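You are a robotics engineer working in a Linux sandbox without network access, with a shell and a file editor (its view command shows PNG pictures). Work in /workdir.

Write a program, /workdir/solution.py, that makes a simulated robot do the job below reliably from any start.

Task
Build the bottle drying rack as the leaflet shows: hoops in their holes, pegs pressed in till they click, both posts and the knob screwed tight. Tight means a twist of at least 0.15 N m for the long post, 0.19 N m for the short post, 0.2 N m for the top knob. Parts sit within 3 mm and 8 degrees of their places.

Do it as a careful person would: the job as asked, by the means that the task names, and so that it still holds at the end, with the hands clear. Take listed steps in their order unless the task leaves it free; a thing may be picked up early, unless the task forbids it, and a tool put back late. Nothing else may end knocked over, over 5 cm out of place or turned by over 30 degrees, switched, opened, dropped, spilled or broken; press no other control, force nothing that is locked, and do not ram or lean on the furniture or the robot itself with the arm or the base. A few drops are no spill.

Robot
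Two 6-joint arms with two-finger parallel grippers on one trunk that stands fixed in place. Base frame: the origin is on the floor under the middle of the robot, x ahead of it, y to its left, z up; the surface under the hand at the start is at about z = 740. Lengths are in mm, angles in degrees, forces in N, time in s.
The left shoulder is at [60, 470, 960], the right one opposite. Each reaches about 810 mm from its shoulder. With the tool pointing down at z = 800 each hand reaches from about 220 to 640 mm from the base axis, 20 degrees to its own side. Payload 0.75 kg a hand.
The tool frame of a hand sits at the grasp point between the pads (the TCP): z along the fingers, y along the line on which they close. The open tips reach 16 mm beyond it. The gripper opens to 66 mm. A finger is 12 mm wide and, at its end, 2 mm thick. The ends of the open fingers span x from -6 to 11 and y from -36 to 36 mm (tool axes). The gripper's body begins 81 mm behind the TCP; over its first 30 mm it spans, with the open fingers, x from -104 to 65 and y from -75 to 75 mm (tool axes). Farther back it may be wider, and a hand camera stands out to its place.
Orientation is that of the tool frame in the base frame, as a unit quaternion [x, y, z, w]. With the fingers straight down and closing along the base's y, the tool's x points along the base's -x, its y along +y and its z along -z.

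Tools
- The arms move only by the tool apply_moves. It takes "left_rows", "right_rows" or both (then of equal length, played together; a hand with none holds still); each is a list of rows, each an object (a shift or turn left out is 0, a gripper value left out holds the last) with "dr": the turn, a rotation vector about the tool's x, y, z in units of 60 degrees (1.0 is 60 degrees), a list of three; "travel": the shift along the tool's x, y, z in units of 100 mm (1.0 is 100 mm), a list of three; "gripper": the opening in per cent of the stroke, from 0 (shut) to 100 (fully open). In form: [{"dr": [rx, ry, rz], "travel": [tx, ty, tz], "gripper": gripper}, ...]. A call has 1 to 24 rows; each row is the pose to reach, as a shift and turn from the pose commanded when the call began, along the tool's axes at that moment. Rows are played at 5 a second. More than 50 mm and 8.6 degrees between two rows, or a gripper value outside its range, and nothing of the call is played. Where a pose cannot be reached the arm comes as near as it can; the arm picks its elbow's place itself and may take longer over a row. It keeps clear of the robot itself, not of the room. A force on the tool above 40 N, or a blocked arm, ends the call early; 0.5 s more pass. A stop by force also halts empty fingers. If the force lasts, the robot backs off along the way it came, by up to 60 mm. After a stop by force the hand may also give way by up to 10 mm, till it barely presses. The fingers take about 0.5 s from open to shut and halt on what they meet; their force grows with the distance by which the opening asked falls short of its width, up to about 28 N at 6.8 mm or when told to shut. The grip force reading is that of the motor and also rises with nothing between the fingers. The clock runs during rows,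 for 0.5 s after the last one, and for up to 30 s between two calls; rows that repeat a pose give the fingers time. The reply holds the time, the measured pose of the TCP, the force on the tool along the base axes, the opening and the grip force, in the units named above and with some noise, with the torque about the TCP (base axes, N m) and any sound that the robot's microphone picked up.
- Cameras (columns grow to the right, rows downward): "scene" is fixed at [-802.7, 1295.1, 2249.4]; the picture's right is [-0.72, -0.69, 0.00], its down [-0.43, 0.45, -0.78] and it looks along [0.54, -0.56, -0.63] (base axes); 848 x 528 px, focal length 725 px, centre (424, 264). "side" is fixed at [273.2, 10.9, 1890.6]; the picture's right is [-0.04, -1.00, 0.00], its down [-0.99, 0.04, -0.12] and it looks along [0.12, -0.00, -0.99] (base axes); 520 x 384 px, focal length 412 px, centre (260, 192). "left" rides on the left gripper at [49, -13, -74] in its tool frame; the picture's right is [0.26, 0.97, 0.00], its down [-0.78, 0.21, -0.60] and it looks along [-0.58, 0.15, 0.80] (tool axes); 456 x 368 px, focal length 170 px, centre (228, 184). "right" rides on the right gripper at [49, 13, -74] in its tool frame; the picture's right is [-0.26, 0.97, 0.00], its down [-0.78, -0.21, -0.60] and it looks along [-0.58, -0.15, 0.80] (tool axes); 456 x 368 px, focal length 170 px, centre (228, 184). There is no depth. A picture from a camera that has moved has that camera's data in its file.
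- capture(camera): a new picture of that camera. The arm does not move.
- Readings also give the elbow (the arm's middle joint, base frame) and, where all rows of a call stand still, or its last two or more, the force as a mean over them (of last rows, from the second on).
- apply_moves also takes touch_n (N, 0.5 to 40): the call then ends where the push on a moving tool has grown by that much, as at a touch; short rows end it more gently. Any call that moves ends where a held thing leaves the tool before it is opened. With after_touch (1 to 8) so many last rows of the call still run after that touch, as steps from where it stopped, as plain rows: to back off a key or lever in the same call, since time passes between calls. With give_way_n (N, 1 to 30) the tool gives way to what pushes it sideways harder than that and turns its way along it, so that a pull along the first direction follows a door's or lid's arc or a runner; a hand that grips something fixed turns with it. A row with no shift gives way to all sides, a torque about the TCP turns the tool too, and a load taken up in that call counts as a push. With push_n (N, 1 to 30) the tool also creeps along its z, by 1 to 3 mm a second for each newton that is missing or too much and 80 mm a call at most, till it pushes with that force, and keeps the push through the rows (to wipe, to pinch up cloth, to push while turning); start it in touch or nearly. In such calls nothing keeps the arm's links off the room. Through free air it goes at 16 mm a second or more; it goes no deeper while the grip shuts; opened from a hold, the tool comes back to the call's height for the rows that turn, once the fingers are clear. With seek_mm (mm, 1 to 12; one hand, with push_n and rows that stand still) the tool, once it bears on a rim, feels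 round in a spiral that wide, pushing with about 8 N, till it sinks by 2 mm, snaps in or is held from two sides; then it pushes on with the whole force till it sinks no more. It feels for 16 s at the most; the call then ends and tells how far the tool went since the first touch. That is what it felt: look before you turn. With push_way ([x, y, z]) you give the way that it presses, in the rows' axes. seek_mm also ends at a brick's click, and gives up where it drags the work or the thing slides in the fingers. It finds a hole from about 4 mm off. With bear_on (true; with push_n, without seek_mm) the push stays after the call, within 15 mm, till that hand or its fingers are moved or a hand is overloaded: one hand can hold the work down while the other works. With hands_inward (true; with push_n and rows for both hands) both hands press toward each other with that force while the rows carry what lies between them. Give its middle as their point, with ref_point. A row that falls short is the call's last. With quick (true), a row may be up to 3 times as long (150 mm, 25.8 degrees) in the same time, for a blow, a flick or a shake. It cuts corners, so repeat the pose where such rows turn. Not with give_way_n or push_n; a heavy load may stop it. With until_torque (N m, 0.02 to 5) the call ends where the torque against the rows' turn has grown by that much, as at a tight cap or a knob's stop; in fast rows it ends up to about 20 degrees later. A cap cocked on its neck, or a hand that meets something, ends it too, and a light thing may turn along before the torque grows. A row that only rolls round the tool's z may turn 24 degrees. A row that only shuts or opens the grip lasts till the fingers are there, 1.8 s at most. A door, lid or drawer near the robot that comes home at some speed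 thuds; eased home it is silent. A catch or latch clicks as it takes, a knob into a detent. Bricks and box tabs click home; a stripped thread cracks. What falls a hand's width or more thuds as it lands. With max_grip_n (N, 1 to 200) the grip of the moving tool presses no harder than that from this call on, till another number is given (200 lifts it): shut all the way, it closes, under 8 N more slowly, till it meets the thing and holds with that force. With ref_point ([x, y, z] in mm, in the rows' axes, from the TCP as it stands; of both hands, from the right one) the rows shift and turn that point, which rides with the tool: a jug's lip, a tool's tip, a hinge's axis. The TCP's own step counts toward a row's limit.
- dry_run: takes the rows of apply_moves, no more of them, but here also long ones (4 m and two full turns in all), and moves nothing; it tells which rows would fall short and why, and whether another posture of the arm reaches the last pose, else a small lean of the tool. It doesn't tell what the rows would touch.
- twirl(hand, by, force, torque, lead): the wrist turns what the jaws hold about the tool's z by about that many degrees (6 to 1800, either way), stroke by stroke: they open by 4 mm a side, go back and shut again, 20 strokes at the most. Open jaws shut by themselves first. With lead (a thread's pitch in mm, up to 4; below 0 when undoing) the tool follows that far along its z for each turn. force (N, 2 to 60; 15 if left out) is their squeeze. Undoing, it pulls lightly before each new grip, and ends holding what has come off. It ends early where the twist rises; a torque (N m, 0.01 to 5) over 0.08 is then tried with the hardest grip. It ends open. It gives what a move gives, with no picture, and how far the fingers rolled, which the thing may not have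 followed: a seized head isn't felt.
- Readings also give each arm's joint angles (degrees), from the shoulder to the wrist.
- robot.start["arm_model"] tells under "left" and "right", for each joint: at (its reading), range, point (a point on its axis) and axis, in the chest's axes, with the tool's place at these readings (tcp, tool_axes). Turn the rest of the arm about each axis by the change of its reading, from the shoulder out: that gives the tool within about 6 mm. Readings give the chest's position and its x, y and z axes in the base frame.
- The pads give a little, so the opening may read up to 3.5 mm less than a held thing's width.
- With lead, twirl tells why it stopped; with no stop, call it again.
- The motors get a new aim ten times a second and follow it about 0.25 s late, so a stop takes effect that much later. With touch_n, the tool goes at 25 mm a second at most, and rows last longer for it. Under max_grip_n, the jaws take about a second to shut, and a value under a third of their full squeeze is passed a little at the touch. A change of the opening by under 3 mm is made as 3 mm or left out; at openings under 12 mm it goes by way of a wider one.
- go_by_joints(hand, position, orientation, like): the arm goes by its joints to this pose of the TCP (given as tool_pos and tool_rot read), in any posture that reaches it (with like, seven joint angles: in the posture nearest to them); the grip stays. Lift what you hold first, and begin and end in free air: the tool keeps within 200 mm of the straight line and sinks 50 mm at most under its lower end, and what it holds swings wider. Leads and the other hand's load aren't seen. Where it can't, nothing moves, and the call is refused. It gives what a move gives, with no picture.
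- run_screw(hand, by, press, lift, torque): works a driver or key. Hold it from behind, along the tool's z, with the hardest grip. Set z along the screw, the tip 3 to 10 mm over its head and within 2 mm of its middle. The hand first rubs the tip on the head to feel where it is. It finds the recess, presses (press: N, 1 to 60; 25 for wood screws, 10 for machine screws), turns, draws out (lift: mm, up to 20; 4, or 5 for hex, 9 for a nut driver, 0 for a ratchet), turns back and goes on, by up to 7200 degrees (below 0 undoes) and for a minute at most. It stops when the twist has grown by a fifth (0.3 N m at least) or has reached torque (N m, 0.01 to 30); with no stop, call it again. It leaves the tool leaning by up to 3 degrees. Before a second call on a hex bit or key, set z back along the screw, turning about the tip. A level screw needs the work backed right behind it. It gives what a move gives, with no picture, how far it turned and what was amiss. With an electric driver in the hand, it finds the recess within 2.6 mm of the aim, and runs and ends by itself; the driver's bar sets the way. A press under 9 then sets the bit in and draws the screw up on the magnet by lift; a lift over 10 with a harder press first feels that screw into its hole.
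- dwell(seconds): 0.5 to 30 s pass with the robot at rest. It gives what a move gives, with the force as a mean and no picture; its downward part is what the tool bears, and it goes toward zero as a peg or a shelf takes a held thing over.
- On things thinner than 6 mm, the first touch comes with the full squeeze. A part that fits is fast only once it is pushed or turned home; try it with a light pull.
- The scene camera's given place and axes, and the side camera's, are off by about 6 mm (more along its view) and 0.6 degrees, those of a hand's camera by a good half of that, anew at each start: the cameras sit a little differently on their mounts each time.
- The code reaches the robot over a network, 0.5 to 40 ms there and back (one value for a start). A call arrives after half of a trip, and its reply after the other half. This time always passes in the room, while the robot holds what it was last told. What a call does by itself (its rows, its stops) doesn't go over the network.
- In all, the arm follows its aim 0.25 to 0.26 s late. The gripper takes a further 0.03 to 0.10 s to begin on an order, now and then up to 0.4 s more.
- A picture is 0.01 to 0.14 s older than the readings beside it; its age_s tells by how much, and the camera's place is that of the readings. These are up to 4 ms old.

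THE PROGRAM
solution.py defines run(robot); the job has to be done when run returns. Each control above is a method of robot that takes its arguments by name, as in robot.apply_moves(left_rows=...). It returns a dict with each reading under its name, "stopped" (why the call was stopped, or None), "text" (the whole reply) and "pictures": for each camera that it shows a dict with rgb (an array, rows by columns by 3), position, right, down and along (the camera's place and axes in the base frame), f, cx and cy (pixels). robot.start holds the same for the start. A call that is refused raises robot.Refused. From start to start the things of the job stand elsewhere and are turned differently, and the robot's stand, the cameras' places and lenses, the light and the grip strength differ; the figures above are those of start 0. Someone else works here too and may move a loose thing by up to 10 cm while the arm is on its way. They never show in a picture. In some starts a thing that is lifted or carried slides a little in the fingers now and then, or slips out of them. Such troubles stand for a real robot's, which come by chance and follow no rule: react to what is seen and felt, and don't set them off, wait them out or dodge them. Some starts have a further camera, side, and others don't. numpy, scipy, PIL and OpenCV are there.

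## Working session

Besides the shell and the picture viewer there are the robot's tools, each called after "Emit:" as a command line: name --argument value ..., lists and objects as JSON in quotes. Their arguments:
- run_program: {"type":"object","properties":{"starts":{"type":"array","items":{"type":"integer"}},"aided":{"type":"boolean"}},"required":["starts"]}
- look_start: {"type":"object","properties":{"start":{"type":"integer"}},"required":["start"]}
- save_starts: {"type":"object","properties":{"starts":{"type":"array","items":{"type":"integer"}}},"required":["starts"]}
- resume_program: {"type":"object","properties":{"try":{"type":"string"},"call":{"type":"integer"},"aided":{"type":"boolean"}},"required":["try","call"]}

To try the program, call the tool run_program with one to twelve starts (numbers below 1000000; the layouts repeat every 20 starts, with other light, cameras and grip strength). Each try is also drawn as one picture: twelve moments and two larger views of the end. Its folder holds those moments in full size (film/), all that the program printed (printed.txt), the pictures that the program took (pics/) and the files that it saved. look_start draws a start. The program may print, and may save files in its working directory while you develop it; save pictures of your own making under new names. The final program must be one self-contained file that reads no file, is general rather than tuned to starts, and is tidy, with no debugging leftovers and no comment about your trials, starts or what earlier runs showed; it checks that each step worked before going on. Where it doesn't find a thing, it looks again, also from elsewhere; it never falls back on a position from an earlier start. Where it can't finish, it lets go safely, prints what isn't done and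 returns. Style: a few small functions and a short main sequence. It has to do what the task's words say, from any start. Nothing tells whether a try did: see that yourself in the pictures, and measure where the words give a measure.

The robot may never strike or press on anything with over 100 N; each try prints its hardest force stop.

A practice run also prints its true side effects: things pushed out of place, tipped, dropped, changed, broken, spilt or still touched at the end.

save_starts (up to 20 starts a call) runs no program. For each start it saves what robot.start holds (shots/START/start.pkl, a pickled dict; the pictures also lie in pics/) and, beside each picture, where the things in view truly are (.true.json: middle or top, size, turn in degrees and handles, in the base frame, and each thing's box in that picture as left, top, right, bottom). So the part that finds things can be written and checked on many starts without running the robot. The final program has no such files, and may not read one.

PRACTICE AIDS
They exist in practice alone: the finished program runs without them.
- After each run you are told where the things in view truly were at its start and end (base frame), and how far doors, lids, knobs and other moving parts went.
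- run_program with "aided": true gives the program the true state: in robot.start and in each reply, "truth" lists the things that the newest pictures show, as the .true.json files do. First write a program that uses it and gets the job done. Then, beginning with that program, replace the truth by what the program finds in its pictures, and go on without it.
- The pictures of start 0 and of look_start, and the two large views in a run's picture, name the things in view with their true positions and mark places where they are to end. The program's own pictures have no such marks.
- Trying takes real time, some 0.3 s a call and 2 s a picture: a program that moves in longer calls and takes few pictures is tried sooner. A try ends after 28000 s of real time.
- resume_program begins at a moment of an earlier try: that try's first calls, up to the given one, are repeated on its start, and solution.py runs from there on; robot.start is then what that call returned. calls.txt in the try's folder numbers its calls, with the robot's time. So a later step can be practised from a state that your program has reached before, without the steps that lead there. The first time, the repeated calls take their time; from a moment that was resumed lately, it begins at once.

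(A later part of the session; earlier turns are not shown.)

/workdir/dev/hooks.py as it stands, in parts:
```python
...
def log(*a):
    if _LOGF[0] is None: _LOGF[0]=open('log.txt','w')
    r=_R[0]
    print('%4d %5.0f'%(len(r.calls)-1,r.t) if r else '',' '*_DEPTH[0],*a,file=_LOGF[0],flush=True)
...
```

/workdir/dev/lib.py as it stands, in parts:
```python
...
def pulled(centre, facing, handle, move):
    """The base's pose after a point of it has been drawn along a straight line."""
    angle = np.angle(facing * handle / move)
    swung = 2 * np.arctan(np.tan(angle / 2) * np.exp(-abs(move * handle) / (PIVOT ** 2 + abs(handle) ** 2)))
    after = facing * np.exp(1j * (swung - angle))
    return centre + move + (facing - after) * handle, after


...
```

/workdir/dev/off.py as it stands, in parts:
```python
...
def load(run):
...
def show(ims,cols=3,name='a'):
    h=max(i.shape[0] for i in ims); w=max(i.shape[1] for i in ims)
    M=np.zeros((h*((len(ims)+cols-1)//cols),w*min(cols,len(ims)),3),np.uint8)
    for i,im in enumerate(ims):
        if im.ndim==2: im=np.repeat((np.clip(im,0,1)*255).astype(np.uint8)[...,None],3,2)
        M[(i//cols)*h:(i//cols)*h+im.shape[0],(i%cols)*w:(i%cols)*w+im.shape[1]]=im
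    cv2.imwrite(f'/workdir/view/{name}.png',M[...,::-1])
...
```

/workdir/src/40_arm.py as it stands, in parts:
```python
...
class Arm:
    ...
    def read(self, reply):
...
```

Emit:
run_program --starts '[0,2,3,4,8,9,11,15,16,17]' --aided true

```text
start 0: the program ran to its end; ended at 654 s after 452 calls; force stops 0; side effects: dr upper is still touched; picture: runs/015_start0/film.png
truly, at the start (base frame, mm): rack base middle [428.0, 7.0, 755.0], turned -84.0 degrees; lid hoop middle [379.0, 459.0, 783.0], turned -109.0 degrees; lid hoop middle [356.0, 392.0, 783.0], turned -109.0 degrees; lid hoop middle [333.0, 326.0, 783.0], turned -109.0 degrees; yellow crown middle [385.0, -275.0, 761.0], turned -90.0 degrees; blue crown middle [417.0, -370.0, 761.0], turned 78.0 degrees; long green peg middle [535.0, 405.0, 817.0], turned -109.0 degrees; long green peg middle [512.0, 339.0, 817.0], turned -109.0 degrees; long green peg middle [490.0, 273.0, 817.0], turned -109.0 degrees; short orange peg middle [469.0, 428.0, 789.0], turned -109.0 degrees; short orange peg middle [446.0, 362.0, 789.0], turned -109.0 degrees; short orange peg middle [423.0, 295.0, 789.0], turned -109.0 degrees; long post middle [525.0, -245.0, 804.0], turned -90.0 degrees; short post middle [363.0, -499.0, 753.0], turned 149.0 degrees; top knob middle [465.0, -241.0, 761.0], turned 119.0 degrees; peg insert middle [422.0, 370.0, 749.0], turned -109.0 degrees
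truly, at the end (base frame, mm): rack base middle [405.0, -4.0, 755.0], turned -117.0 degrees; lid hoop middle [299.0, -106.0, 795.0], turned 63.0 degrees; lid hoop middle [335.0, -35.0, 795.0], turned -117.0 degrees; lid hoop middle [317.0, -71.0, 795.0], turned -117.0 degrees; yellow crown middle [392.0, -116.0, 868.0], turned -27.0 degrees; blue crown middle [418.0, -375.0, 761.0], turned 78.0 degrees; long green peg middle [457.0, -14.0, 829.0], turned -159.0 degrees; long green peg middle [517.0, 101.0, 829.0], turned -139.0 degrees; long green peg middle [487.0, 44.0, 829.0], turned -119.0 degrees; short orange peg middle [372.0, 30.0, 802.0], turned -166.0 degrees; short orange peg middle [432.0, 146.0, 801.0], turned -128.0 degrees; short orange peg middle [402.0, 88.0, 802.0], turned -117.0 degrees; long post middle [393.0, -116.0, 817.0], turned -68.0 degrees; short post middle [393.0, -116.0, 912.0], turned -11.0 degrees; top knob middle [464.0, -245.0, 761.0], turned 120.0 degrees; tree insert middle [440.0, -325.0, 744.0], turned -89.0 degrees

start 2: the program ran to its end; ended at 678 s after 453 calls; force stops 0; side effects: dr upper is still touched; picture: runs/015_start2/film.png
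truly, at the start (base frame, mm): rack base middle [426.0, -90.0, 755.0], turned -84.0 degrees; lid hoop middle [327.0, 353.0, 783.0], turned -91.0 degrees; lid hoop middle [326.0, 283.0, 783.0], turned -91.0 degrees; lid hoop middle [325.0, 213.0, 783.0], turned -91.0 degrees; yellow crown middle [372.0, -383.0, 761.0], turned 104.0 degrees; blue crown middle [388.0, -481.0, 761.0], turned 177.0 degrees; long green peg middle [492.0, 352.0, 817.0], turned -91.0 degrees; long green peg middle [491.0, 282.0, 817.0], turned -91.0 degrees; long green peg middle [490.0, 212.0, 817.0], turned -91.0 degrees; short orange peg middle [422.0, 352.0, 789.0], turned -91.0 degrees; short orange peg middle [421.0, 282.0, 789.0], turned -91.0 degrees; short orange peg middle [420.0, 212.0, 789.0], turned -91.0 degrees; long post middle [475.0, -345.0, 804.0], turned -90.0 degrees; short post middle [274.0, -130.0, 753.0], turned 99.0 degrees; top knob middle [417.0, -574.0, 756.0], turned 22.0 degrees; peg insert middle [396.0, 282.0, 749.0], turned -91.0 degrees
truly, at the end (base frame, mm): rack base middle [356.0, -40.0, 755.0], turned -121.0 degrees; lid hoop middle [285.0, -67.0, 795.0], turned -121.0 degrees; lid hoop middle [264.0, -101.0, 795.0], turned -121.0 degrees; lid hoop middle [243.0, -135.0, 795.0], turned -121.0 degrees; yellow crown middle [336.0, -150.0, 868.0], turned 58.0 degrees; blue crown middle [388.0, -481.0, 761.0], turned 177.0 degrees; long green peg middle [473.0, 59.0, 829.0], turned -107.0 degrees; long green peg middle [440.0, 2.0, 829.0], turned -117.0 degrees; long green peg middle [406.0, -53.0, 829.0], turned -124.0 degrees; short orange peg middle [391.0, 108.0, 802.0], turned -116.0 degrees; short orange peg middle [358.0, 52.0, 801.0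], turned -104.0 degrees; short orange peg middle [325.0, -4.0, 801.0], turned -126.0 degrees; long post middle [336.0, -150.0, 817.0], turned 168.0 degrees; short post middle [335.0, -147.0, 916.0], turned -39.0 degrees; top knob middle [417.0, -574.0, 756.0], turned 22.0 degrees; tree insert middle [390.0, -420.0, 744.0], turned -90.0 degrees

start 3: the program ran to its end; ended at 633 s after 416 calls; force stops 0; side effects: none; picture: runs/015_start3/film.png
truly, at the start (base frame, mm): rack base middle [498.0, -58.0, 755.0], turned 92.0 degrees; lid hoop middle [343.0, 339.0, 783.0], turned -84.0 degrees; lid hoop middle [350.0, 269.0, 783.0], turned -84.0 degrees; lid hoop middle [358.0, 199.0, 783.0], turned -84.0 degrees; yellow crown middle [392.0, -361.0, 761.0], turned -43.0 degrees; blue crown middle [405.0, -485.0, 761.0], turned -90.0 degrees; long green peg middle [507.0, 357.0, 817.0], turned -84.0 degrees; long green peg middle [514.0, 288.0, 817.0], turned -84.0 degrees; long green peg middle [522.0, 218.0, 817.0], turned -84.0 degrees; short orange peg middle [437.0, 349.0, 789.0], turned -84.0 degrees; short orange peg middle [445.0, 280.0, 789.0], turned -84.0 degrees; short orange peg middle [453.0, 210.0, 789.0], turned -84.0 degrees; long post middle [525.0, -345.0, 804.0], turned -90.0 degrees; short post middle [326.0, -581.0, 753.0], turned -30.0 degrees; top knob middle [593.0, -282.0, 756.0], turned 116.0 degrees; peg insert middle [420.0, 277.0, 749.0], turned -84.0 degrees
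truly, at the end (base frame, mm): rack base middle [345.0, -76.0, 755.0], turned -101.0 degrees; lid hoop middle [273.0, -205.0, 795.0], turned -100.0 degrees; lid hoop middle [281.0, -166.0, 795.0], turned -100.0 degrees; lid hoop middle [288.0, -126.0, 795.0], turned -100.0 degrees; yellow crown middle [392.0, -361.0, 761.0], turned -43.0 degrees; blue crown middle [405.0, -485.0, 761.0], turned -90.0 degrees; long green peg middle [504.0, 358.0, 817.0], turned -83.0 degrees; long green peg middle [410.0, -7.0, 830.0], turned -128.0 degrees; long green peg middle [398.0, -71.0, 829.0], turned -141.0 degrees; short orange peg middle [328.0, 75.0, 802.0], turned -127.0 degrees; short orange peg middle [316.0, 11.0, 802.0], turned -104.0 degrees; short orange peg middle [304.0, -53.0, 801.0], turned -105.0 degrees; long post middle [525.0, -345.0, 804.0], turned -90.0 degrees; short post middle [326.0, -581.0, 753.0], turned -30.0 degrees; top knob middle [470.0, -639.0, 756.0], turned -31.0 degrees; peg insert middle [418.0, 277.0, 749.0], turned -83.0 degrees

start 4: the program ran to its end; ended at 234 s after 146 calls; force stops 0; side effects: dr hoop2 is still touched; picture: runs/015_start4/film.png
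truly, at the start (base frame, mm): rack base middle [382.0, 36.0, 755.0], turned -93.0 degrees; lid hoop middle [293.0, 451.0, 783.0], turned -88.0 degrees; lid hoop middle [295.0, 381.0, 783.0], turned -88.0 degrees; lid hoop middle [297.0, 311.0, 783.0], turned -88.0 degrees; yellow crown middle [335.0, -275.0, 761.0], turned -90.0 degrees; blue crown middle [355.0, -385.0, 761.0], turned -90.0 degrees; long green peg middle [458.0, 455.0, 817.0], turned -88.0 degrees; long green peg middle [460.0, 385.0, 817.0], turned -88.0 degrees; long green peg middle [461.0, 315.0, 817.0], turned -88.0 degrees; short orange peg middle [388.0, 453.0, 789.0], turned -88.0 degrees; short orange peg middle [390.0, 383.0, 789.0], turned -88.0 degrees; short orange peg middle [391.0, 313.0, 789.0], turned -88.0 degrees; long post middle [475.0, -245.0, 804.0], turned -90.0 degrees; short post middle [595.0, -287.0, 753.0], turned 132.0 degrees; top knob middle [361.0, -499.0, 756.0], turned 97.0 degrees; peg insert middle [365.0, 383.0, 749.0], turned -88.0 degrees
truly, at the end (base frame, mm): rack base middle [362.0, 56.0, 755.0], turned -98.0 degrees; lid hoop middle [293.0, 450.0, 783.0], turned -88.0 degrees; lid hoop middle [295.0, 380.0, 783.0], turned -88.0 degrees; lid hoop middle [293.0, -74.0, 808.0], turned 83.0 degrees; yellow crown middle [335.0, -275.0, 761.0], turned -90.0 degrees; blue crown middle [355.0, -385.0, 761.0], turned -90.0 degrees; long green peg middle [458.0, 455.0, 817.0], turned -88.0 degrees; long green peg middle [460.0, 385.0, 817.0], turned -88.0 degrees; long green peg middle [461.0, 315.0, 817.0], turned -88.0 degrees; short orange peg middle [388.0, 453.0, 789.0], turned -88.0 degrees; short orange peg middle [390.0, 383.0, 789.0], turned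 -88.0 degrees; short orange peg middle [392.0, 313.0, 789.0], turned -88.0 degrees; long post middle [475.0, -245.0, 804.0], turned -90.0 degrees; short post middle [595.0, -287.0, 753.0], turned 132.0 degrees; top knob middle [361.0, -499.0, 756.0], turned 97.0 degrees; tree insert middle [390.0, -320.0, 744.0], turned -90.0 degrees

start 8: the program ran to its end; ended at 450 s after 302 calls; force stops 0; side effects: none; picture: runs/015_start8/film.png
truly, at the start (base frame, mm): rack base middle [508.0, -130.0, 755.0], turned -89.0 degrees; lid hoop middle [401.0, 290.0, 783.0], turned -95.0 degrees; lid hoop middle [395.0, 220.0, 783.0], turned -95.0 degrees; lid hoop middle [388.0, 150.0, 783.0], turned -95.0 degrees; yellow crown middle [435.0, -425.0, 761.0], turned -90.0 degrees; blue crown middle [455.0, -535.0, 761.0], turned -90.0 degrees; long green peg middle [566.0, 275.0, 817.0], turned -95.0 degrees; long green peg middle [559.0, 205.0, 817.0], turned -95.0 degrees; long green peg middle [553.0, 135.0, 817.0], turned -95.0 degrees; short orange peg middle [496.0, 281.0, 789.0], turned -95.0 degrees; short orange peg middle [489.0, 211.0, 789.0], turned -95.0 degrees; short orange peg middle [483.0, 142.0, 789.0], turned -95.0 degrees; long post middle [575.0, -395.0, 804.0], turned -90.0 degrees; short post middle [711.0, -376.0, 753.0], turned 24.0 degrees; top knob middle [366.0, -256.0, 756.0], turned -148.0 degrees; peg insert middle [465.0, 214.0, 749.0], turned -95.0 degrees
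truly, at the end (base frame, mm): rack base middle [365.0, -58.0, 755.0], turned -96.0 degrees; lid hoop middle [303.0, -192.0, 795.0], turned -96.0 degrees; lid hoop middle [308.0, -153.0, 795.0], turned -96.0 degrees; lid hoop middle [312.0, -113.0, 795.0], turned -96.0 degrees; yellow crown middle [436.0, -434.0, 761.0], turned -90.0 degrees; blue crown middle [457.0, -543.0, 761.0], turned -90.0 degrees; long green peg middle [557.0, 292.0, 817.0], turned -94.0 degrees; long green peg middle [552.0, 223.0, 817.0], turned -94.0 degrees; long green peg middle [548.0, 153.0, 817.0], turned -94.0 degrees; short orange peg middle [487.0, 297.0, 789.0], turned -94.0 degrees; short orange peg middle [483.0, 228.0, 789.0], turned -94.0 degrees; short orange peg middle [478.0, 158.0, 789.0], turned -94.0 degrees; long post middle [576.0, -404.0, 804.0], turned -90.0 degrees; short post middle [711.0, -376.0, 753.0], turned 24.0 degrees; top knob middle [446.0, -693.0, 756.0], turned 159.0 degrees; peg insert middle [458.0, 229.0, 749.0], turned -94.0 degrees

start 9: the program ran to its end; ended at 572 s after 391 calls; force stops 0; side effects: none; picture: runs/015_start9/film.png
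truly, at the start (base frame, mm): rack base middle [434.0, -87.0, 755.0], turned -94.0 degrees; lid hoop middle [377.0, 351.0, 783.0], turned -94.0 degrees; lid hoop middle [372.0, 281.0, 783.0], turned -94.0 degrees; lid hoop middle [367.0, 211.0, 783.0], turned -94.0 degrees; yellow crown middle [384.0, -366.0, 761.0], turned -89.0 degrees; blue crown middle [403.0, -474.0, 761.0], turned -88.0 degrees; long green peg middle [541.0, 339.0, 817.0], turned -94.0 degrees; long green peg middle [536.0, 269.0, 817.0], turned -94.0 degrees; long green peg middle [531.0, 200.0, 817.0], turned -94.0 degrees; short orange peg middle [472.0, 344.0, 789.0], turned -94.0 degrees; short orange peg middle [467.0, 274.0, 789.0], turned -94.0 degrees; short orange peg middle [462.0, 205.0, 789.0], turned -94.0 degrees; long post middle [523.0, -334.0, 804.0], turned -89.0 degrees; short post middle [461.0, -490.0, 758.0], turned 126.0 degrees; top knob middle [471.0, -611.0, 756.0], turned 138.0 degrees; peg insert middle [442.0, 276.0, 749.0], turned -94.0 degrees
truly, at the end (base frame, mm): rack base middle [372.0, -46.0, 755.0], turned -108.0 degrees; lid hoop middle [309.0, -89.0, 795.0], turned -108.0 degrees; lid hoop middle [297.0, -127.0, 795.0], turned 72.0 degrees; lid hoop middle [284.0, -165.0, 795.0], turned -108.0 degrees; yellow crown middle [384.0, -366.0, 761.0], turned -89.0 degrees; blue crown middle [403.0, -474.0, 761.0], turned -88.0 degrees; long green peg middle [466.0, 76.0, 829.0], turned -107.0 degrees; long green peg middle [445.0, 13.0, 829.0], turned -111.0 degrees; long green peg middle [424.0, -48.0, 829.0], turned -119.0 degrees; short orange peg middle [373.0, 105.0, 802.0], turned -123.0 degrees; short orange peg middle [353.0, 43.0, 801.0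], turned -120.0 degrees; short orange peg middle [333.0, -18.0, 802.0], turned -130.0 degrees; long post middle [523.0, -334.0, 804.0], turned -89.0 degrees; short post middle [461.0, -490.0, 758.0], turned 126.0 degrees; top knob middle [471.0, -611.0, 756.0], turned 138.0 degrees; peg insert middle [442.0, 279.0, 749.0], turned -94.0 degrees

start 11: the program ran to its end; ended at 395 s after 271 calls; force stops 0; side effects: none; picture: runs/015_start11/film.png
truly, at the start (base frame, mm): rack base middle [407.0, 87.0, 755.0], turned -88.0 degrees; lid hoop middle [295.0, 482.0, 783.0], turned -91.0 degrees; lid hoop middle [294.0, 412.0, 783.0], turned -91.0 degrees; lid hoop middle [293.0, 342.0, 783.0], turned -91.0 degrees; yellow crown middle [344.0, -204.0, 761.0], turned 69.0 degrees; blue crown middle [382.0, -326.0, 761.0], turned 161.0 degrees; long green peg middle [460.0, 480.0, 817.0], turned -91.0 degrees; long green peg middle [459.0, 410.0, 817.0], turned -91.0 degrees; long green peg middle [458.0, 340.0, 817.0], turned -91.0 degrees; short orange peg middle [390.0, 481.0, 789.0], turned -91.0 degrees; short orange peg middle [389.0, 411.0, 789.0], turned -91.0 degrees; short orange peg middle [388.0, 341.0, 789.0], turned -91.0 degrees; long post middle [475.0, -195.0, 804.0], turned -90.0 degrees; short post middle [563.0, -27.0, 753.0], turned -108.0 degrees; top knob middle [393.0, -461.0, 756.0], turned 123.0 degrees; peg insert middle [364.0, 411.0, 749.0], turned -91.0 degrees
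truly, at the end (base frame, mm): rack base middle [333.0, 64.0, 755.0], turned -96.0 degrees; lid hoop middle [280.0, 9.0, 795.0], turned -96.0 degrees; lid hoop middle [277.0, -31.0, 795.0], turned -96.0 degrees; lid hoop middle [273.0, -71.0, 795.0], turned -95.0 degrees; yellow crown middle [344.0, -204.0, 761.0], turned 69.0 degrees; blue crown middle [382.0, -326.0, 761.0], turned 161.0 degrees; long green peg middle [458.0, 480.0, 817.0], turned -91.0 degrees; long green peg middle [391.0, 138.0, 829.0], turned -158.0 degrees; long green peg middle [385.0, 74.0, 829.0], turned -125.0 degrees; short orange peg middle [303.0, 213.0, 801.0], turned -134.0 degrees; short orange peg middle [296.0, 148.0, 802.0], turned -123.0 degrees; short orange peg middle [290.0, 83.0, 801.0], turned -121.0 degrees; long post middle [475.0, -195.0, 804.0], turned -90.0 degrees; short post middle [527.0, -471.0, 779.0], turned -70.0 degrees; top knob middle [393.0, -461.0, 756.0], turned 123.0 degrees; peg insert middle [362.0, 411.0, 749.0], turned -91.0 degrees

start 15: the program ran to its end; ended at 499 s after 343 calls; force stops 0; side effects: none; picture: runs/015_start15/film.png
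truly, at the start (base frame, mm): rack base middle [419.0, 21.0, 755.0], turned -71.0 degrees; lid hoop middle [351.0, 426.0, 783.0], turned -88.0 degrees; lid hoop middle [353.0, 356.0, 783.0], turned -88.0 degrees; lid hoop middle [355.0, 286.0, 783.0], turned -88.0 degrees; yellow crown middle [385.0, -275.0, 761.0], turned -90.0 degrees; blue crown middle [452.0, -375.0, 761.0], turned -153.0 degrees; long green peg middle [516.0, 431.0, 817.0], turned -88.0 degrees; long green peg middle [518.0, 361.0, 817.0], turned -88.0 degrees; long green peg middle [520.0, 291.0, 817.0], turned -88.0 degrees; short orange peg middle [446.0, 429.0, 789.0], turned -88.0 degrees; short orange peg middle [448.0, 359.0, 789.0], turned -88.0 degrees; short orange peg middle [450.0, 289.0, 789.0], turned -88.0 degrees; long post middle [525.0, -245.0, 804.0], turned -90.0 degrees; short post middle [480.0, -250.0, 758.0], turned -138.0 degrees; top knob middle [361.0, -407.0, 761.0], turned -102.0 degrees; peg insert middle [423.0, 358.0, 749.0], turned -88.0 degrees
truly, at the end (base frame, mm): rack base middle [418.0, 32.0, 755.0], turned -115.0 degrees; lid hoop middle [350.0, -2.0, 795.0], turned -115.0 degrees; lid hoop middle [334.0, -38.0, 795.0], turned -115.0 degrees; lid hoop middle [317.0, -75.0, 795.0], turned 65.0 degrees; yellow crown middle [385.0, -275.0, 761.0], turned -90.0 degrees; blue crown middle [452.0, -375.0, 761.0], turned -153.0 degrees; long green peg middle [525.0, 143.0, 829.0], turned -117.0 degrees; long green peg middle [497.0, 84.0, 829.0], turned -121.0 degrees; long green peg middle [470.0, 25.0, 829.0], turned -125.0 degrees; short orange peg middle [438.0, 183.0, 801.0], turned -115.0 degrees; short orange peg middle [411.0, 124.0, 802.0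], turned -117.0 degrees; short orange peg middle [384.0, 65.0, 802.0], turned -114.0 degrees; long post middle [525.0, -245.0, 804.0], turned -90.0 degrees; short post middle [480.0, -250.0, 758.0], turned -138.0 degrees; top knob middle [361.0, -407.0, 761.0], turned -102.0 degrees; peg insert middle [419.0, 359.0, 749.0], turned -88.0 degrees

start 16: the program ran to its end; ended at 202 s after 108 calls; force stops 0; side effects: dr base is still touched; dr base does not stay where it was left; picture: runs/015_start16/film.png
truly, at the start (base frame, mm): rack base middle [506.0, -49.0, 755.0], turned -94.0 degrees; lid hoop middle [421.0, 401.0, 783.0], turned -104.0 degrees; lid hoop middle [404.0, 333.0, 783.0], turned -104.0 degrees; lid hoop middle [388.0, 265.0, 783.0], turned -104.0 degrees; yellow crown middle [483.0, -331.0, 761.0], turned 171.0 degrees; blue crown middle [455.0, -435.0, 761.0], turned -90.0 degrees; long green peg middle [582.0, 361.0, 817.0], turned -104.0 degrees; long green peg middle [565.0, 293.0, 817.0], turned -104.0 degrees; long green peg middle [548.0, 225.0, 817.0], turned -104.0 degrees; short orange peg middle [514.0, 378.0, 789.0], turned -104.0 degrees; short orange peg middle [497.0, 310.0, 789.0], turned -104.0 degrees; short orange peg middle [480.0, 242.0, 789.0], turned -104.0 degrees; long post middle [575.0, -295.0, 804.0], turned -90.0 degrees; short post middle [575.0, -370.0, 784.0], turned -90.0 degrees; top knob middle [658.0, -109.0, 756.0], turned -148.0 degrees; peg insert middle [472.0, 316.0, 749.0], turned -104.0 degrees
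truly, at the end (base frame, mm): rack base middle [486.0, -100.0, 909.0], turned -162.0 degrees; lid hoop middle [421.0, 401.0, 783.0], turned -104.0 degrees; lid hoop middle [404.0, 333.0, 783.0], turned -104.0 degrees; lid hoop middle [388.0, 265.0, 783.0], turned -104.0 degrees; yellow crown middle [483.0, -331.0, 761.0], turned 171.0 degrees; blue crown middle [455.0, -435.0, 761.0], turned -90.0 degrees; long green peg middle [582.0, 361.0, 817.0], turned -104.0 degrees; long green peg middle [565.0, 293.0, 817.0], turned -104.0 degrees; long green peg middle [548.0, 225.0, 817.0], turned -104.0 degrees; short orange peg middle [514.0, 378.0, 789.0], turned -104.0 degrees; short orange peg middle [497.0, 310.0, 789.0], turned -104.0 degrees; short orange peg middle [480.0, 242.0, 789.0], turned -104.0 degrees; long post middle [575.0, -295.0, 804.0], turned -90.0 degrees; short post middle [575.0, -370.0, 784.0], turned -90.0 degrees; top knob middle [482.0, -590.0, 756.0], turned -51.0 degrees; peg insert middle [472.0, 316.0, 749.0], turned -104.0 degrees

start 17: the program ran to its end; ended at 140 s after 74 calls; force stops 0; side effects: none; picture: runs/015_start17/film.png
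truly, at the start (base frame, mm): rack base middle [450.0, -71.0, 755.0], turned -81.0 degrees; lid hoop middle [302.0, 338.0, 783.0], turned -89.0 degrees; lid hoop middle [303.0, 268.0, 783.0], turned -89.0 degrees; lid hoop middle [304.0, 198.0, 783.0], turned -89.0 degrees; yellow crown middle [385.0, -381.0, 761.0], turned -13.0 degrees; blue crown middle [346.0, -484.0, 761.0], turned -91.0 degrees; long green peg middle [467.0, 340.0, 817.0], turned -89.0 degrees; long green peg middle [468.0, 270.0, 817.0], turned -89.0 degrees; long green peg middle [469.0, 200.0, 817.0], turned -89.0 degrees; short orange peg middle [397.0, 339.0, 789.0], turned -89.0 degrees; short orange peg middle [398.0, 269.0, 789.0], turned -89.0 degrees; short orange peg middle [399.0, 199.0, 789.0], turned -89.0 degrees; long post middle [470.0, -347.0, 804.0], turned -91.0 degrees; short post middle [345.0, -342.0, 758.0], turned -176.0 degrees; top knob middle [466.0, -497.0, 761.0], turned -91.0 degrees; peg insert middle [373.0, 269.0, 749.0], turned -89.0 degrees
truly, at the end (base frame, mm): rack base middle [396.0, -87.0, 755.0], turned -116.0 degrees; lid hoop middle [302.0, 338.0, 783.0], turned -89.0 degrees; lid hoop middle [303.0, 268.0, 783.0], turned -89.0 degrees; lid hoop middle [304.0, 198.0, 783.0], turned -89.0 degrees; yellow crown middle [385.0, -381.0, 761.0], turned -13.0 degrees; blue crown middle [346.0, -484.0, 761.0], turned -91.0 degrees; long green peg middle [467.0, 340.0, 817.0], turned -89.0 degrees; long green peg middle [468.0, 270.0, 817.0], turned -89.0 degrees; long green peg middle [469.0, 200.0, 817.0], turned -89.0 degrees; short orange peg middle [397.0, 339.0, 789.0], turned -89.0 degrees; short orange peg middle [398.0, 269.0, 789.0],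 turned -89.0 degrees; short orange peg middle [399.0, 199.0, 789.0], turned -89.0 degrees; long post middle [470.0, -347.0, 804.0], turned -91.0 degrees; short post middle [345.0, -342.0, 758.0], turned -176.0 degrees; top knob middle [466.0, -497.0, 761.0], turned -91.0 degrees; rack leaflet middle [696.0, -52.0, 873.0], turned -90.0 degrees
```

```bash
cd /workdir; for s in 3 8 9 11 15 16 17; do echo "== $s"; grep -v -e '^  File' -e '^    ' -e Traceback runs/015_start$s/log.txt | grep -v "run_path" | tail -6 | cut -c1-190; done
```

```text
== 3
 412   629   !! ['heard: snap'] None
 412   629  press -> 10 foot [-0.6  0.3  2.7]F [ 1.7 -1.9  8.4] T 0.03 open 11.0 
 412   629  leave foot [-0.6  0.3  2.7]F [ 1.7 -1.9  8.4] T 0.03 open 11.0
 416   633   glance rack base 0.93/371 d[-0.3  0.1  0.2  0. ]
 416   633  TROUBLE in leave the green peg does not sit in its place

== 8
 299   441   drag -> (array([360.9, -60.4, 740. , -96.5,   0. ]), 'rack base 0.79/195 d[-8.2  4.7  0.   5.2]', [([365.0, -58.0, 755.0], -96.0, 0)]) 
 299   441  arrange -> (array([360.9, -60.4, 740. , -96.5,   0. ]), array([111.1,   0. ,   0. ])) 
 299   441  pick ('orange peg', array([481.8, 138.8, 745.6, -45.1,   0.1]), 'tilt 8')
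 302   450   glance orange peg 0.00/52 d[0. 0. 0. 0.]
 302   450  TROUBLE in pick the orange peg is not where it was seen

== 9
 387   568   !! ['heard: snap'] None
 387   568  press -> 10 foot [0.1 0.6 3.3]F [ 1.2 -0.4 10.9] T -0.05 open 11.1 
 387   568  leave foot [0.1 0.6 3.3]F [ 1.2 -0.4 10.9] T -0.05 open 11.1
 391   572   glance rack base 0.99/211 d[ 0.   0.6 -0.1  0.1]
 391   572  TROUBLE in leave the green peg does not sit in its place

== 11
 267   391   !! ['heard: snap'] None
 267   391  press -> 13 foot [-0.4 -0.5  1.5]F [-0.9 -1.4 12.3] T 0.01 open 11.0 
 267   391  leave foot [-0.4 -0.5  1.5]F [-0.9 -1.4 12.3] T 0.01 open 11.0
 271   395   glance rack base 0.91/315 d[0.1 0.3 0.1 0.1]
 271   395  TROUBLE in leave the green peg does not sit in its place

== 15
 339   494   !! ['heard: snap'] None
 339   494  press -> 16 foot [-0.8  1.3  2.7]F [ 0.5 -0.4 19.7] T 0.04 open 11.2 
 339   494  leave foot [-0.8  1.3  2.7]F [ 0.5 -0.4 19.7] T 0.04 open 11.2
 343   499   glance rack base 0.99/170 d[ 0.   0.1 -0.1  0.1]
 343   499  TROUBLE in leave the green peg does not sit in its place

== 16
  91   174   drag -> (array([ 518.7,  -40.6,  740.1, -132.9,    0.1]), 'rack base 0.99/345 d[ 8.1 -4.5  0.1  5. ]', [([525.0, -43.0, 755.0], -133.0, 0)]) 
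  91   174   drag ('right', array([ 60., -72.,  25.]), np.complex128(-25+25j), 'tilt 12')
  94   184    glance rack base 0.89/365 d[ 0.9  0.3 -0.6  0.2]
  96   185    glance rack base 0.88/713 d[ 0.1 -0.2 -0.2  0.1]
 108   202   TROUBLE in drag the rack base is not where it was seen

== 17
  60   118   drag -> (array([331.1, -56. , 740. , -95.7,   0. ]), 'rack base 0.95/257 d[-8.8 10.3  0.   7.1]', [([324.0, -54.0, 755.0], -95.0, 0)]) 
  60   118   drag ('right', array([-145.,   50.,   25.]), np.complex128(114-66j), 'tilt 36')
  62   122    glance rack base 0.72/237 d[ 1.7 -0.5 -0.   0.2]
  64   124    glance rack base 0.66/484 d[-0.2  0.2 -0.1  0.1]
  74   140   TROUBLE in drag the rack base is not where it was seen
```

```bash
cd /workdir && awk '/pick .*long post/,0' runs/015_start0/log.txt | grep -v -e '^  File' -e '^    ' -e 'push foot' | cut -c1-170
```

```text
 295   436  pick ('long post', array([ 536.3, -244.1,  745.8,   29.9,    0.1]), 'tilt 0')
 298   444   glance long post 0.83/87 d[-1.4 -1.4 -0.1  2.1]
 300   446   glance long post 0.83/197 d[ 0.1  0.  -0.5  0.5]
 303   451  pick -> F [ 1.8  1.  -2.8] T -0.04 open 24.6 
 303   451  lower long post
 305   453   glance rack base 0.83/465 d[ 0.3 -1.1 -0.8  0.5]
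 305   453   check_grip -> ('long post 0.80/102 d[1.2 0.8 1.2 0.1]', 'truth', ([396.0, -97.0, 851.0], -71.0, 1)) 
 307   455   glance rack base 0.83/494 d[-0.3  0.1 -0.3  0.3]
 307   455   check_grip -> ('long post 0.77/101 d[-0.1 -0.2 -0.   0.2]', 'truth', ([399.0, -102.0, 838.0], -71.0, 0)) 
 311   460   push -> foot [ 0.7 -0.2 10.3]F [0.7 0.3 0.4] T 0.04 open 24.6 
 312   461   press -> 4 foot [-1.2 -0.2  6.1]F [-2.5 -2.9  0.4] T 0.07 open 24.4 
 313   463  roll -> 152 False q6 150 foot [-2.3 -0.8  5.3]F [-0.9 -2.8 -0.9] T 0.07 open 24.6 
 316   468  roll -> -300 False q6 -149 foot [-4.6 -0.5  4.4]F [-0.4 -1.4  0.7] T -0.05 open 34.6 
 319   474  roll -> 299 False q6 149 foot [-2.1 -2.7  1. ]F [-0.6  0.8 -0.1] T 0.06 open 24.8 
 322   479  roll -> -300 False q6 -149 foot [-1.9 -3.2  2. ]F [ 0.7  1.  -0.8] T -0.03 open 34.9 
 326   486  roll -> 299 False q6 150 foot [-0.7 -1.4 -1.1]F [-1.  -2.9 -0.4] T 0.06 open 25.0 
 329   492  roll -> -300 False q6 -149 foot [-0.8  0.7 -0.4]F [-1.3 -1.5  0.3] T -0.05 open 34.9 
 332   497  roll -> 299 False q6 149 foot [-0.7 -2.8 -0.9]F [ 1.9  1.6 -0.4] T 0.05 open 25.0 
 335   502  roll -> -299 False q6 -149 foot [-1.5 -1.7 -0.1]F [ 0.8  1.5 -1.1] T -0.03 open 34.9 
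 339   507   !! [] stopped in row 4 (right hand): the torque grew by the amount asked; the commanded pose is now the measured one
 339   507  roll -> 300 True q6 -90 foot [ 3.1 -3.5  1.3]F [ 0.  -0.4 -0.3] T -0.34 open 23.9 
 339   507  leave foot [ 3.1 -3.5  1.3]F [ 0.  -0.4 -0.3] T -0.34 open 23.9
 343   512   glance rack base 0.94/300 d[-0.1 -0.4  0.   0.1]
 343   512  leave -> long post 0.84/93 d[ 0.  -0.2 -1.   1.5] 
 343   512  pick ('yellow crown', array([ 396.5, -273.7,  745.9,   -0. ,    0. ]), 'tilt 0')
 346   518   glance yellow crown 0.90/217 d[-1.1 -0.6 -0.3  0.2]
 348   520   glance yellow crown 0.89/468 d[-0.1  0.1 -0.   0.1]
 351   524  pick -> F [-0.8 -1.1 -2.3] T 0.04 open 30.9 
 351   524  lower yellow crown
 353   529   glance rack base 0.85/439 d[ 0.4 -0.7 -0.1  0.1]
 353   529   check_grip -> ('yellow crown 0.92/216 d[0.1 0.2 0.3 0.5]', 'truth', ([399.0, -101.0, 913.0], -27.0, 0)) 
 355   530   glance rack base 0.83/469 d[0.3 0.5 0.  0.1]
 355   530   check_grip -> ('yellow crown 0.88/217 d[-0.  -0.1  0.   0.3]', 'truth', ([400.0, -102.0, 898.0], -27.0, 1)) 
 360   536   push -> foot [-0.1  0.6 22.9]F [-0.6 -0.3  4.1] T -0.03 open 30.9 
 361   537   press -> 4 foot [-1.3 -0.3 16.7]F [0.6 1.7 2.6] T 0.03 open 30.9 
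 362   540  push -> foot [-0.2  0.8  0.6]F [-1.2 -1.3  7.9] T -0.03 open 30.9 
 362   540  leave foot [-0.2  0.8  0.6]F [-1.2 -1.3  7.9] T -0.03 open 30.9
 366   544   glance rack base 0.79/489 d[-0.1 -0.  -0.1  0.1]
 366   544  leave -> yellow crown 0.95/219 d[-0.1  0.8  0.1  0.8] 
 366   544  plan -> none 
 366   544  pick ('short post', array([ 407.8, -519. ,  754. ,  174.3,   90. ]), 'tilt 48')
 369   551   glance short post 0.80/121 d[-1.7  0.1 -0.3  0. ]
 371   552   glance short post 0.78/258 d[-0.2  0.1  0.1  0.2]
 374   557  pick -> F [ 1.6  1.1 -4.1] T -0.05 open 24.6 
 374   557  put_down [ 506.  -499.4  740.   120.     0. ]
 377   566   check_grip -> ('short post 0.88/128 d[ 0.5 -1.4 -0.9  0.8]', 'truth', ([496.0, -500.0, 803.0], -60.0, 1)) 
 380   570   push -> foot [  96.6 -397.6 -110.4]F [-6.   1.6  8.5] T -0.02 open 24.6 
 383   575  put_down -> done 
 383   575  pick ('short post', array([ 509.2, -499.4,  740.6,    0.2,    0.8]), 'tilt 0')
 386   582   glance short post 0.91/87 d[-0.5  0.3  0.3  0.8]
 388   583   glance short post 0.89/191 d[-0.  -0.2  0.   0.4]
 391   588  pick -> F [-0.7 -1.  -2.5] T 0.00 open 24.6 
 391   588  lower short post
 394   594   glance rack base 0.84/509 d[-0.3 -0.1  0.1  0.2]
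 394   594   check_grip -> ('short post 0.70/91 d[0.9 0.5 2.4 0.5]', 'truth', ([401.0, -99.0, 938.0], -11.0, 0)) 
 396   596   glance rack base 0.86/515 d[ 0.4  0.1 -0.   0.1]
 396   596   check_grip -> ('short post 0.72/92 d[-0.  -0.2  0.2  0.1]', 'truth', ([402.0, -103.0, 919.0], -11.0, 1)) 
 399   599   push -> foot [-1.   0.3  7. ]F [0.7 0.1 7.9] T -0.07 open 24.6 
 400   600   press -> 4 foot [-0.9  0.3  7. ]F [ 1.3  1.9 11.9] T -0.04 open 24.6 
 402   601   glance rack base 0.82/517 d[-1.5 -3.3  0.1  0.1]
 402   601   check_grip -> ('short post 0.33/61 d[ 0.7  0.7 -0.9  1.6]', 'truth', ([401.0, -103.0, 918.0], -11.0, 0)) 
 406   607   push -> foot [-0.6  0.1  6.7]F [2.2 1.8 6. ] T -0.04 open 24.8 
 407   608   press -> 4 foot [-0.5  0.1  6.8]F [-1.6 -0.6  5.1] T -0.02 open 24.8 
 409   610   glance rack base 0.82/511 d[-2.1 -3.3  0.1  0.1]
 409   610   check_grip -> ('short post 0.76/91 d[0.4 0.2 0.  0.9]', 'truth', ([398.0, -108.0, 920.0], -11.0, 0)) 
 411   612   push -> foot [1.7 0.1 9.8]F [-0.5 -0.3  4.7] T -0.01 open 24.8 
 412   613   press -> 4 foot [0.2 0.3 7.7]F [2.1 2.2 0.4] T 0.01 open 24.8 
 414   615   glance rack base 0.84/497 d[0.3 0.1 0.1 0. ]
 414   615   check_grip -> ('short post 0.77/91 d[-0.1 -0.   0.1  0.1]', 'truth', ([397.0, -109.0, 919.0], -11.0, 1)) 
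 416   617   push -> foot [-1.2 -0.   6.8]F [-0.4 -0.1  2. ] T -0.09 open 24.8 
 417   618   press -> 4 foot [-1.2  0.1  6.8]F [-1.5 -1.7  3.3] T -0.05 open 24.8 
 419   620   glance rack base 0.83/514 d[-1.2 -1.  -0.   0.1]
 419   620   check_grip -> ('short post 0.76/89 d[ 0.5  0.3 -0.3  0.6]', 'truth', ([396.0, -110.0, 914.0], -11.0, 0)) 
 421   622   push -> foot [ 2.1  2.3 10.5]F [2.6 1.3 8.7] T 0.03 open 24.8 
 422   623   press -> 4 foot [-0.5  0.6  6.7]F [-5.4 -5.5 -1.7] T -0.04 open 24.8 
 424   624   glance rack base 0.79/502 d[0.2 0.1 0.1 0.1]
 424   624   check_grip -> ('short post 0.76/89 d[2.8 2.9 1.  1.4]', 'truth', ([396.0, -109.0, 923.0], -12.0, 1)) 
 427   628   push -> foot [-0.4 -0.2  7.6]F [1.2 1.3 0.9] T -0.06 open 24.8 
 428   630   press -> 4 foot [-0.4  0.1  6.1]F [-0.3  3.2  7.5] T -0.01 open 24.8 
 430   631   glance rack base 0.76/513 d[-2.  -4.1 -0.1  0.2]
 430   631   check_grip -> ('short post 0.77/88 d[-0.1 -0.3 -0.1  0.6]', 'truth', ([397.0, -110.0, 922.0], -12.0, 0)) 
 432   633   push -> foot [1.3 0.8 6.7]F [-1.   0.9  3.3] T -0.07 open 24.8 
 433   634   press -> 4 foot [1.4 1.  6.7]F [-7.5 -5.7  5.6] T -0.06 open 24.8 
 435   636   glance rack base 0.79/495 d[-1.1 -2.2  0.1  0.3]
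 435   636   check_grip -> ('short post 0.76/87 d[ 0.3  0.  -0.   0.6]', 'truth', ([394.0, -116.0, 921.0], -12.0, 1)) 
 437   638   push -> foot [-2.5 -2.6 10.6]F [-2.3 -1.   2.9] T 0.03 open 24.8 
 438   639   press -> 4 foot [-2.5 -2.6 10.7]F [-3.2 -2.8  3.1] T 0.02 open 24.8 
 440   641   glance rack base 0.81/485 d[ 0.2 -0.1  0.1  0.1]
 440   641   check_grip -> ('short post 0.75/86 d[-0.   0.1 -0.   0.1]', 'truth', ([392.0, -118.0, 921.0], -12.0, 1)) 
 446   648   push -> foot [ 2.6 -2.7 10.3]F [ 1.7  1.9 11. ] T -0.02 open 24.8 
 447   649   press -> 4 foot [ 2.5 -3.1 10.3]F [ 1.7 -0.4  9.8] T 0.03 open 24.8 
 449   650   glance rack base 0.80/479 d[0.4 0.1 0.  0.1]
 449   650   check_grip -> ('short post 0.80/88 d[-0.3 -0.   0.6  0.4]', 'truth', ([392.0, -119.0, 919.0], -11.0, 1)) 
 451   653   push -> foot [-0.8  1.   8.2]F [1.5 0.9 0.7] T -0.01 open 24.8 
 452   654   press -> 4 foot [-0.7  0.9  7.3]F [2.1 1.5 9.4] T -0.10 open 24.8 
 452   654  TROUBLE in lower the short post does not go in
 452   654  Traceback (most recent call last):
<run_path>.Trouble: the short post does not go in
```

```bash
cd /workdir && python3 - <<'EOF'
import pickle,sys
sys.path.insert(0,'/workdir/dev')
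from off import *
ims=[]
for s,nm,a in ((16,'right',94),(17,'right',62)):
  C=pickle.load(open(f'/workdir/runs/015_start{s}/log.pkl','rb'))
  for i,(n,k,r) in enumerate(C[a:],a):
    if n=='capture': ims.append(np.array(r['pictures'][k['camera']]['rgb'],np.uint8)); print(i,[(t['centre'],t['yaw'],t['tilt']) for t in r['truth'] if 'base' in t['name']])
    else: print(i,list(k),len(list(k.values())[0]),r[nm+'_tool_pos'],r[nm+'_contact_force'],r[nm+'_opening'])
show(ims,3)
EOF
```

```text
94 [([525.0, -43.0, 755.0], -133.0, 0)]
95 ['right_rows'] 4 [429.0, -33.7, 799.6] [-2.8, -4.2, 1.3] 31.5
96 [([525.0, -43.0, 755.0], -133.0, 0)]
97 ['right_rows'] 6 [428.6, -28.3, 780.7] [-2.8, -3.5, 1.4] 31.5
98 ['right_rows'] 3 [431.4, -29.3, 779.6] [-0.1, 0.4, 1.1] 31.5
99 ['right_rows'] 3 [430.9, -30.1, 779.0] [4.6, 5.5, 0.4] 31.8
100 ['right_rows'] 3 [429.6, -31.7, 779.2] [4.3, 5.6, 1.7] 31.8
101 ['right_rows'] 3 [428.7, -31.6, 778.6] [3.6, 5.7, -0.3] 17.7
102 ['right_rows'] 6 [424.9, -26.9, 778.6] [2.7, -9.1, 5.5] 17.7
103 ['right_rows'] 5 [401.8, -2.2, 778.6] [0.8, -9.2, 5.1] 18.0
104 ['right_rows'] 2 [400.0, -1.4, 778.6] [0.1, -1.4, 3.0] 17.7
105 ['right_rows'] 3 [402.5, -3.1, 778.9] [0.7, -1.7, 1.9] 31.5
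106 ['right_rows'] 7 [392.0, -14.5, 805.0] [5.6, 5.1, -4.4] 31.2
107 ['right_rows'] 10 [407.6, -60.9, 956.9] [0.4, 0.2, -8.7] 31.8
108 [([486.0, -100.0, 909.0], -162.0, 28)]
62 [([324.0, -54.0, 755.0], -95.0, 0)]
63 ['right_rows'] 5 [366.9, 85.6, 797.3] [-2.2, -3.3, 1.6] 32.0
64 [([324.0, -54.0, 755.0], -95.0, 0)]
65 ['right_rows'] 6 [374.0, 94.4, 780.3] [-2.6, -5.2, 1.1] 32.0
66 ['right_rows'] 3 [373.4, 93.1, 778.7] [2.0, 4.7, -1.9] 32.0
67 ['right_rows'] 3 [373.2, 93.3, 778.9] [3.9, 5.6, -0.6] 17.2
68 ['right_rows'] 19 [478.5, 39.1, 776.7] [-4.9, -1.9, 0.6] 17.2
69 ['right_rows'] 3 [491.4, 30.1, 776.5] [-6.3, -2.5, 0.8] 17.6
70 ['right_rows'] 2 [493.5, 28.7, 776.6] [-1.6, -1.2, 1.6] 17.6
71 ['right_rows'] 3 [494.0, 28.7, 776.7] [-1.8, -1.9, -0.1] 31.6
72 ['right_rows'] 7 [480.4, 8.6, 807.5] [4.1, 4.6, -2.0] 31.6
73 ['right_rows'] 12 [418.8, -51.3, 969.1] [0.3, -0.1, -2.4] 31.6
74 [([396.0, -87.0, 755.0], -116.0, 0)]
```

View /workdir/view/a.png

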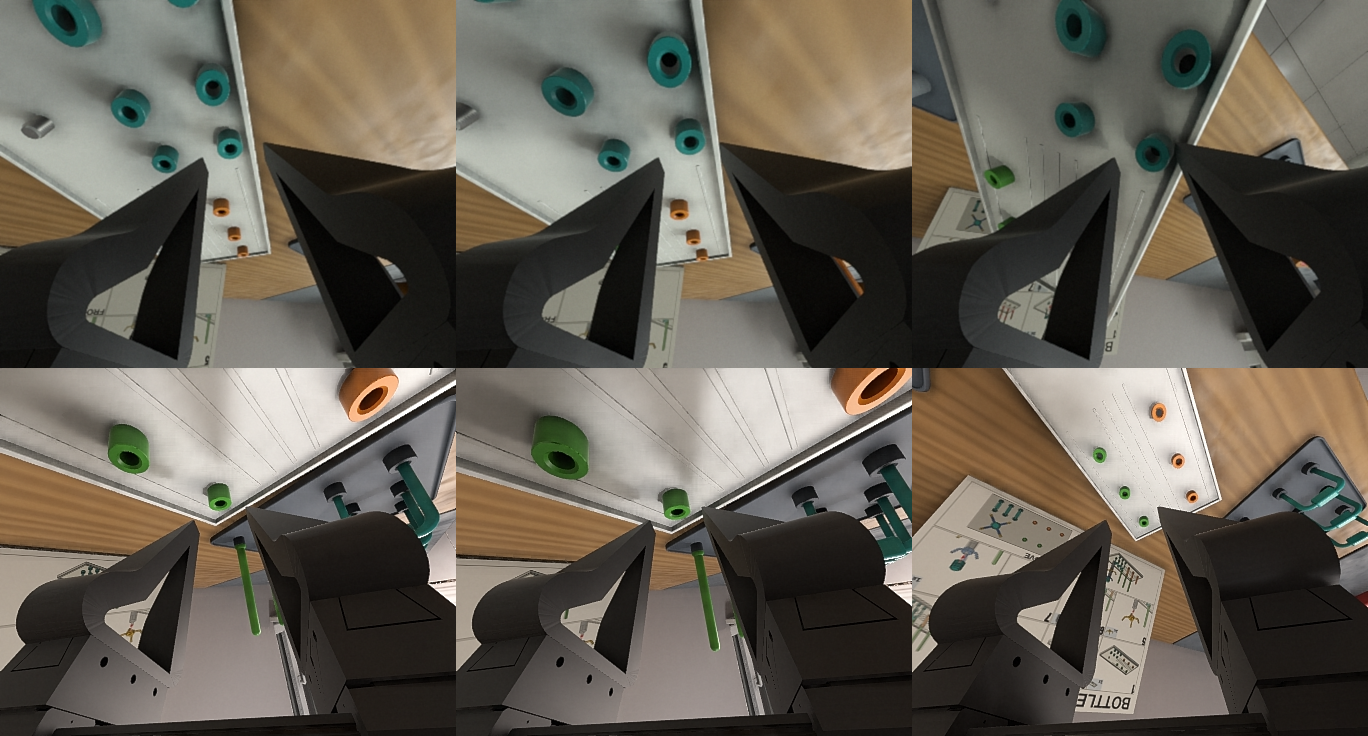

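```bash
cd /workdir && cat > dev/stat.py <<'EOF'
import sys,re,glob
for f in sorted(glob.glob(f'/workdir/runs/{sys.argv[1]}_*/log.txt'),key=lambda f:int(re.findall(r'start(\d+)',f)[0])):
    out=[]; n=0; name=''; fo=''; last=''
    for l in open(f):
        w=l.split()
        if len(w)<3: continue
        if w[2] in('lower','pecks'): name=w[3][0]+(w[4][0] if len(w)>4 and w[3] in('long','short','top') else ''); n=0; fo=''
        if w[2]=='push' and w[3]!='->' and name and float(re.findall(r'[-\d.]+',l.split('foot')[1])[2] if 'foot' in l else 0)>(11 if name not in 'yb' else 23.5): n+=1
        if w[2]=='!!' and 'snap' in l: fo='?'
        elif w[2]=='press' and fo=='?': fo='@'+w[4]
        if w[2]=='leave' and w[3]!='->': out.append(f'{name}{n}{fo}'); name=''
        if w[2]=='drag' and w[3]!='->': out.append('D')
        if w[2]=='put_down' and w[3]!='->': out.append('P')
        if w[2]=='TROUBLE': out.append('[%s %s]'%(w[0],' '.join(w[4:])[:60]))
        if w[0].isdigit(): last=' '.join(w[:2])
    print(re.findall(r'start(\d+)',f)[0].rjust(3),' '.join(out),'|',last)
EOF
mv dev/stat.py dev/st.py; python3 dev/st.py 015; cat > dev/k5.py <<'EOF'
from off import *
import re
D=[]
for f in glob.glob('/workdir/runs/01[45]_*/log.txt'):
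    L=open(f).read().split('\n'); cur=None
    for l in L:
        num=lambda s:[float(x) for x in re.findall(r'-?\d+\.?\d*',s)]
        if ' arrange (' in l: v=num(l.split('array')[1]); cur=(v[0]+1j*v[1],np.exp(1j*np.radians(v[3])))
        if ' drag (' in l: v=num(l.split('array')[1].split('np.')[0]); h=v[0]+1j*v[1]; m=complex(l.split('complex128(')[1].split(')')[0]); tilt=l.split('tilt')[1][:3]
        if ' drag ->' in l:
            v=num(l.split('array')[1]); new=(v[0]+1j*v[1],np.exp(1j*np.radians(v[3])))
            mv=new[0]+new[1]*h-cur[0]-cur[1]*h; D.append((cur,h,m,mv,new,tilt)); cur=new
for P in (100,110,120,130,140,160):
    lib.PIVOT=P; e=[np.angle(pulled(c[0],c[1],h,mv)[1]/n[1],1) for c,h,m,mv,n,t in D]; print(P,np.std(e).round(1),np.abs(e).max().round(1))
lib.PIVOT=140
for c,h,m,mv,n,t in D[::2]: print(h,np.round(m),np.round(mv-m),'turn %.0f pred %.0f'%(np.angle(n[1]/c[1],1),np.angle(pulled(c[0],c[1],h,mv)[1]/c[1],1)),t)
EOF
cd dev; python3 k5.py
```

```text
  0 D D D h1 h1 h1 o1@13 o1@13 o1@13 g1@16 g1@16 g1@19 lp1 y1 P [452 lower the short post does not go in] | 452 654
100 11.2 22.1
110 9.4 17.9
120 7.7 14.1
130 6.1 11.6
140 4.8 9.4
160 2.8 7.1
(60-22j) (-81-22j) (-1+2j) turn -7 pred -10  0'
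(140-72j) (-151+40j) (-1+4j) turn -26 pred -29  0'
(60-22j) (-62+36j) (-2+3j) turn -9 pred -11  0'
(105+40j) (-35+9j) (2-4j) turn -6 pred -7  0'
(-145-45j) (93-25j) (-4+5j) turn -15 pred -18  36
(140-72j) (-43+162j) (4+3j) turn -28 pred -34  0'
(-80-45j) (-162+43j) (-0-1j) turn 24 pred 29  12
(-80-45j) (84+0j) (-3-4j) turn -2 pred -11  0'
(140-72j) (-60+0j) (-6+7j) turn -12 pred -13  0'
(140-72j) (-93+25j) (-1+3j) turn -16 pred -18  0'
(-145-45j) (168+0j) (2-3j) turn -27 pred -34  0'
(140-72j) (-135+78j) (-2+4j) turn -22 pred -32  0'
(60-72j) (-30+52j) (3+2j) turn -7 pred -11  0'
(140-22j) 60j (3-3j) turn -2 pred -8  0'
(105+40j) (-84+0j) (1-0j) turn -15 pred -17  0'
(140-22j) (-12+46j) (-1+3j) turn -8 pred -10  0'
(-145-45j) (-168+0j) (5+3j) turn 25 pred 32  12
(60-72j) (-139+37j) (-3+1j) turn -14 pred -22  0'
(-145+50j) (145+84j) (4-2j) turn 24 pred 34  12
(-80+50j) (48+83j) (2-2j) turn 16 pred 17  24
(105+40j) (6-23j) (1-4j) turn 5 pred 5  0'
(-145-45j) (-93+25j) (5+9j) turn 15 pred 19  24
(-80-45j) (-151-40j) (-1+1j) turn 21 pred 29  12
(-145-45j) (162-43j) (-4-4j) turn -28 pred -33  24Traceback (most recent call last):
  File "/workdir/dev/st.py", line 8, in <module>
    if w[2]=='push' and w[3]!='->' and name and float(re.findall(r'[-\d.]+',l.split('foot')[1])[2] if 'foot' in l else 0)>(11 if name not in 'yb' else 23.5): n+=1
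                        ~^^^
IndexError: list index out of range
```

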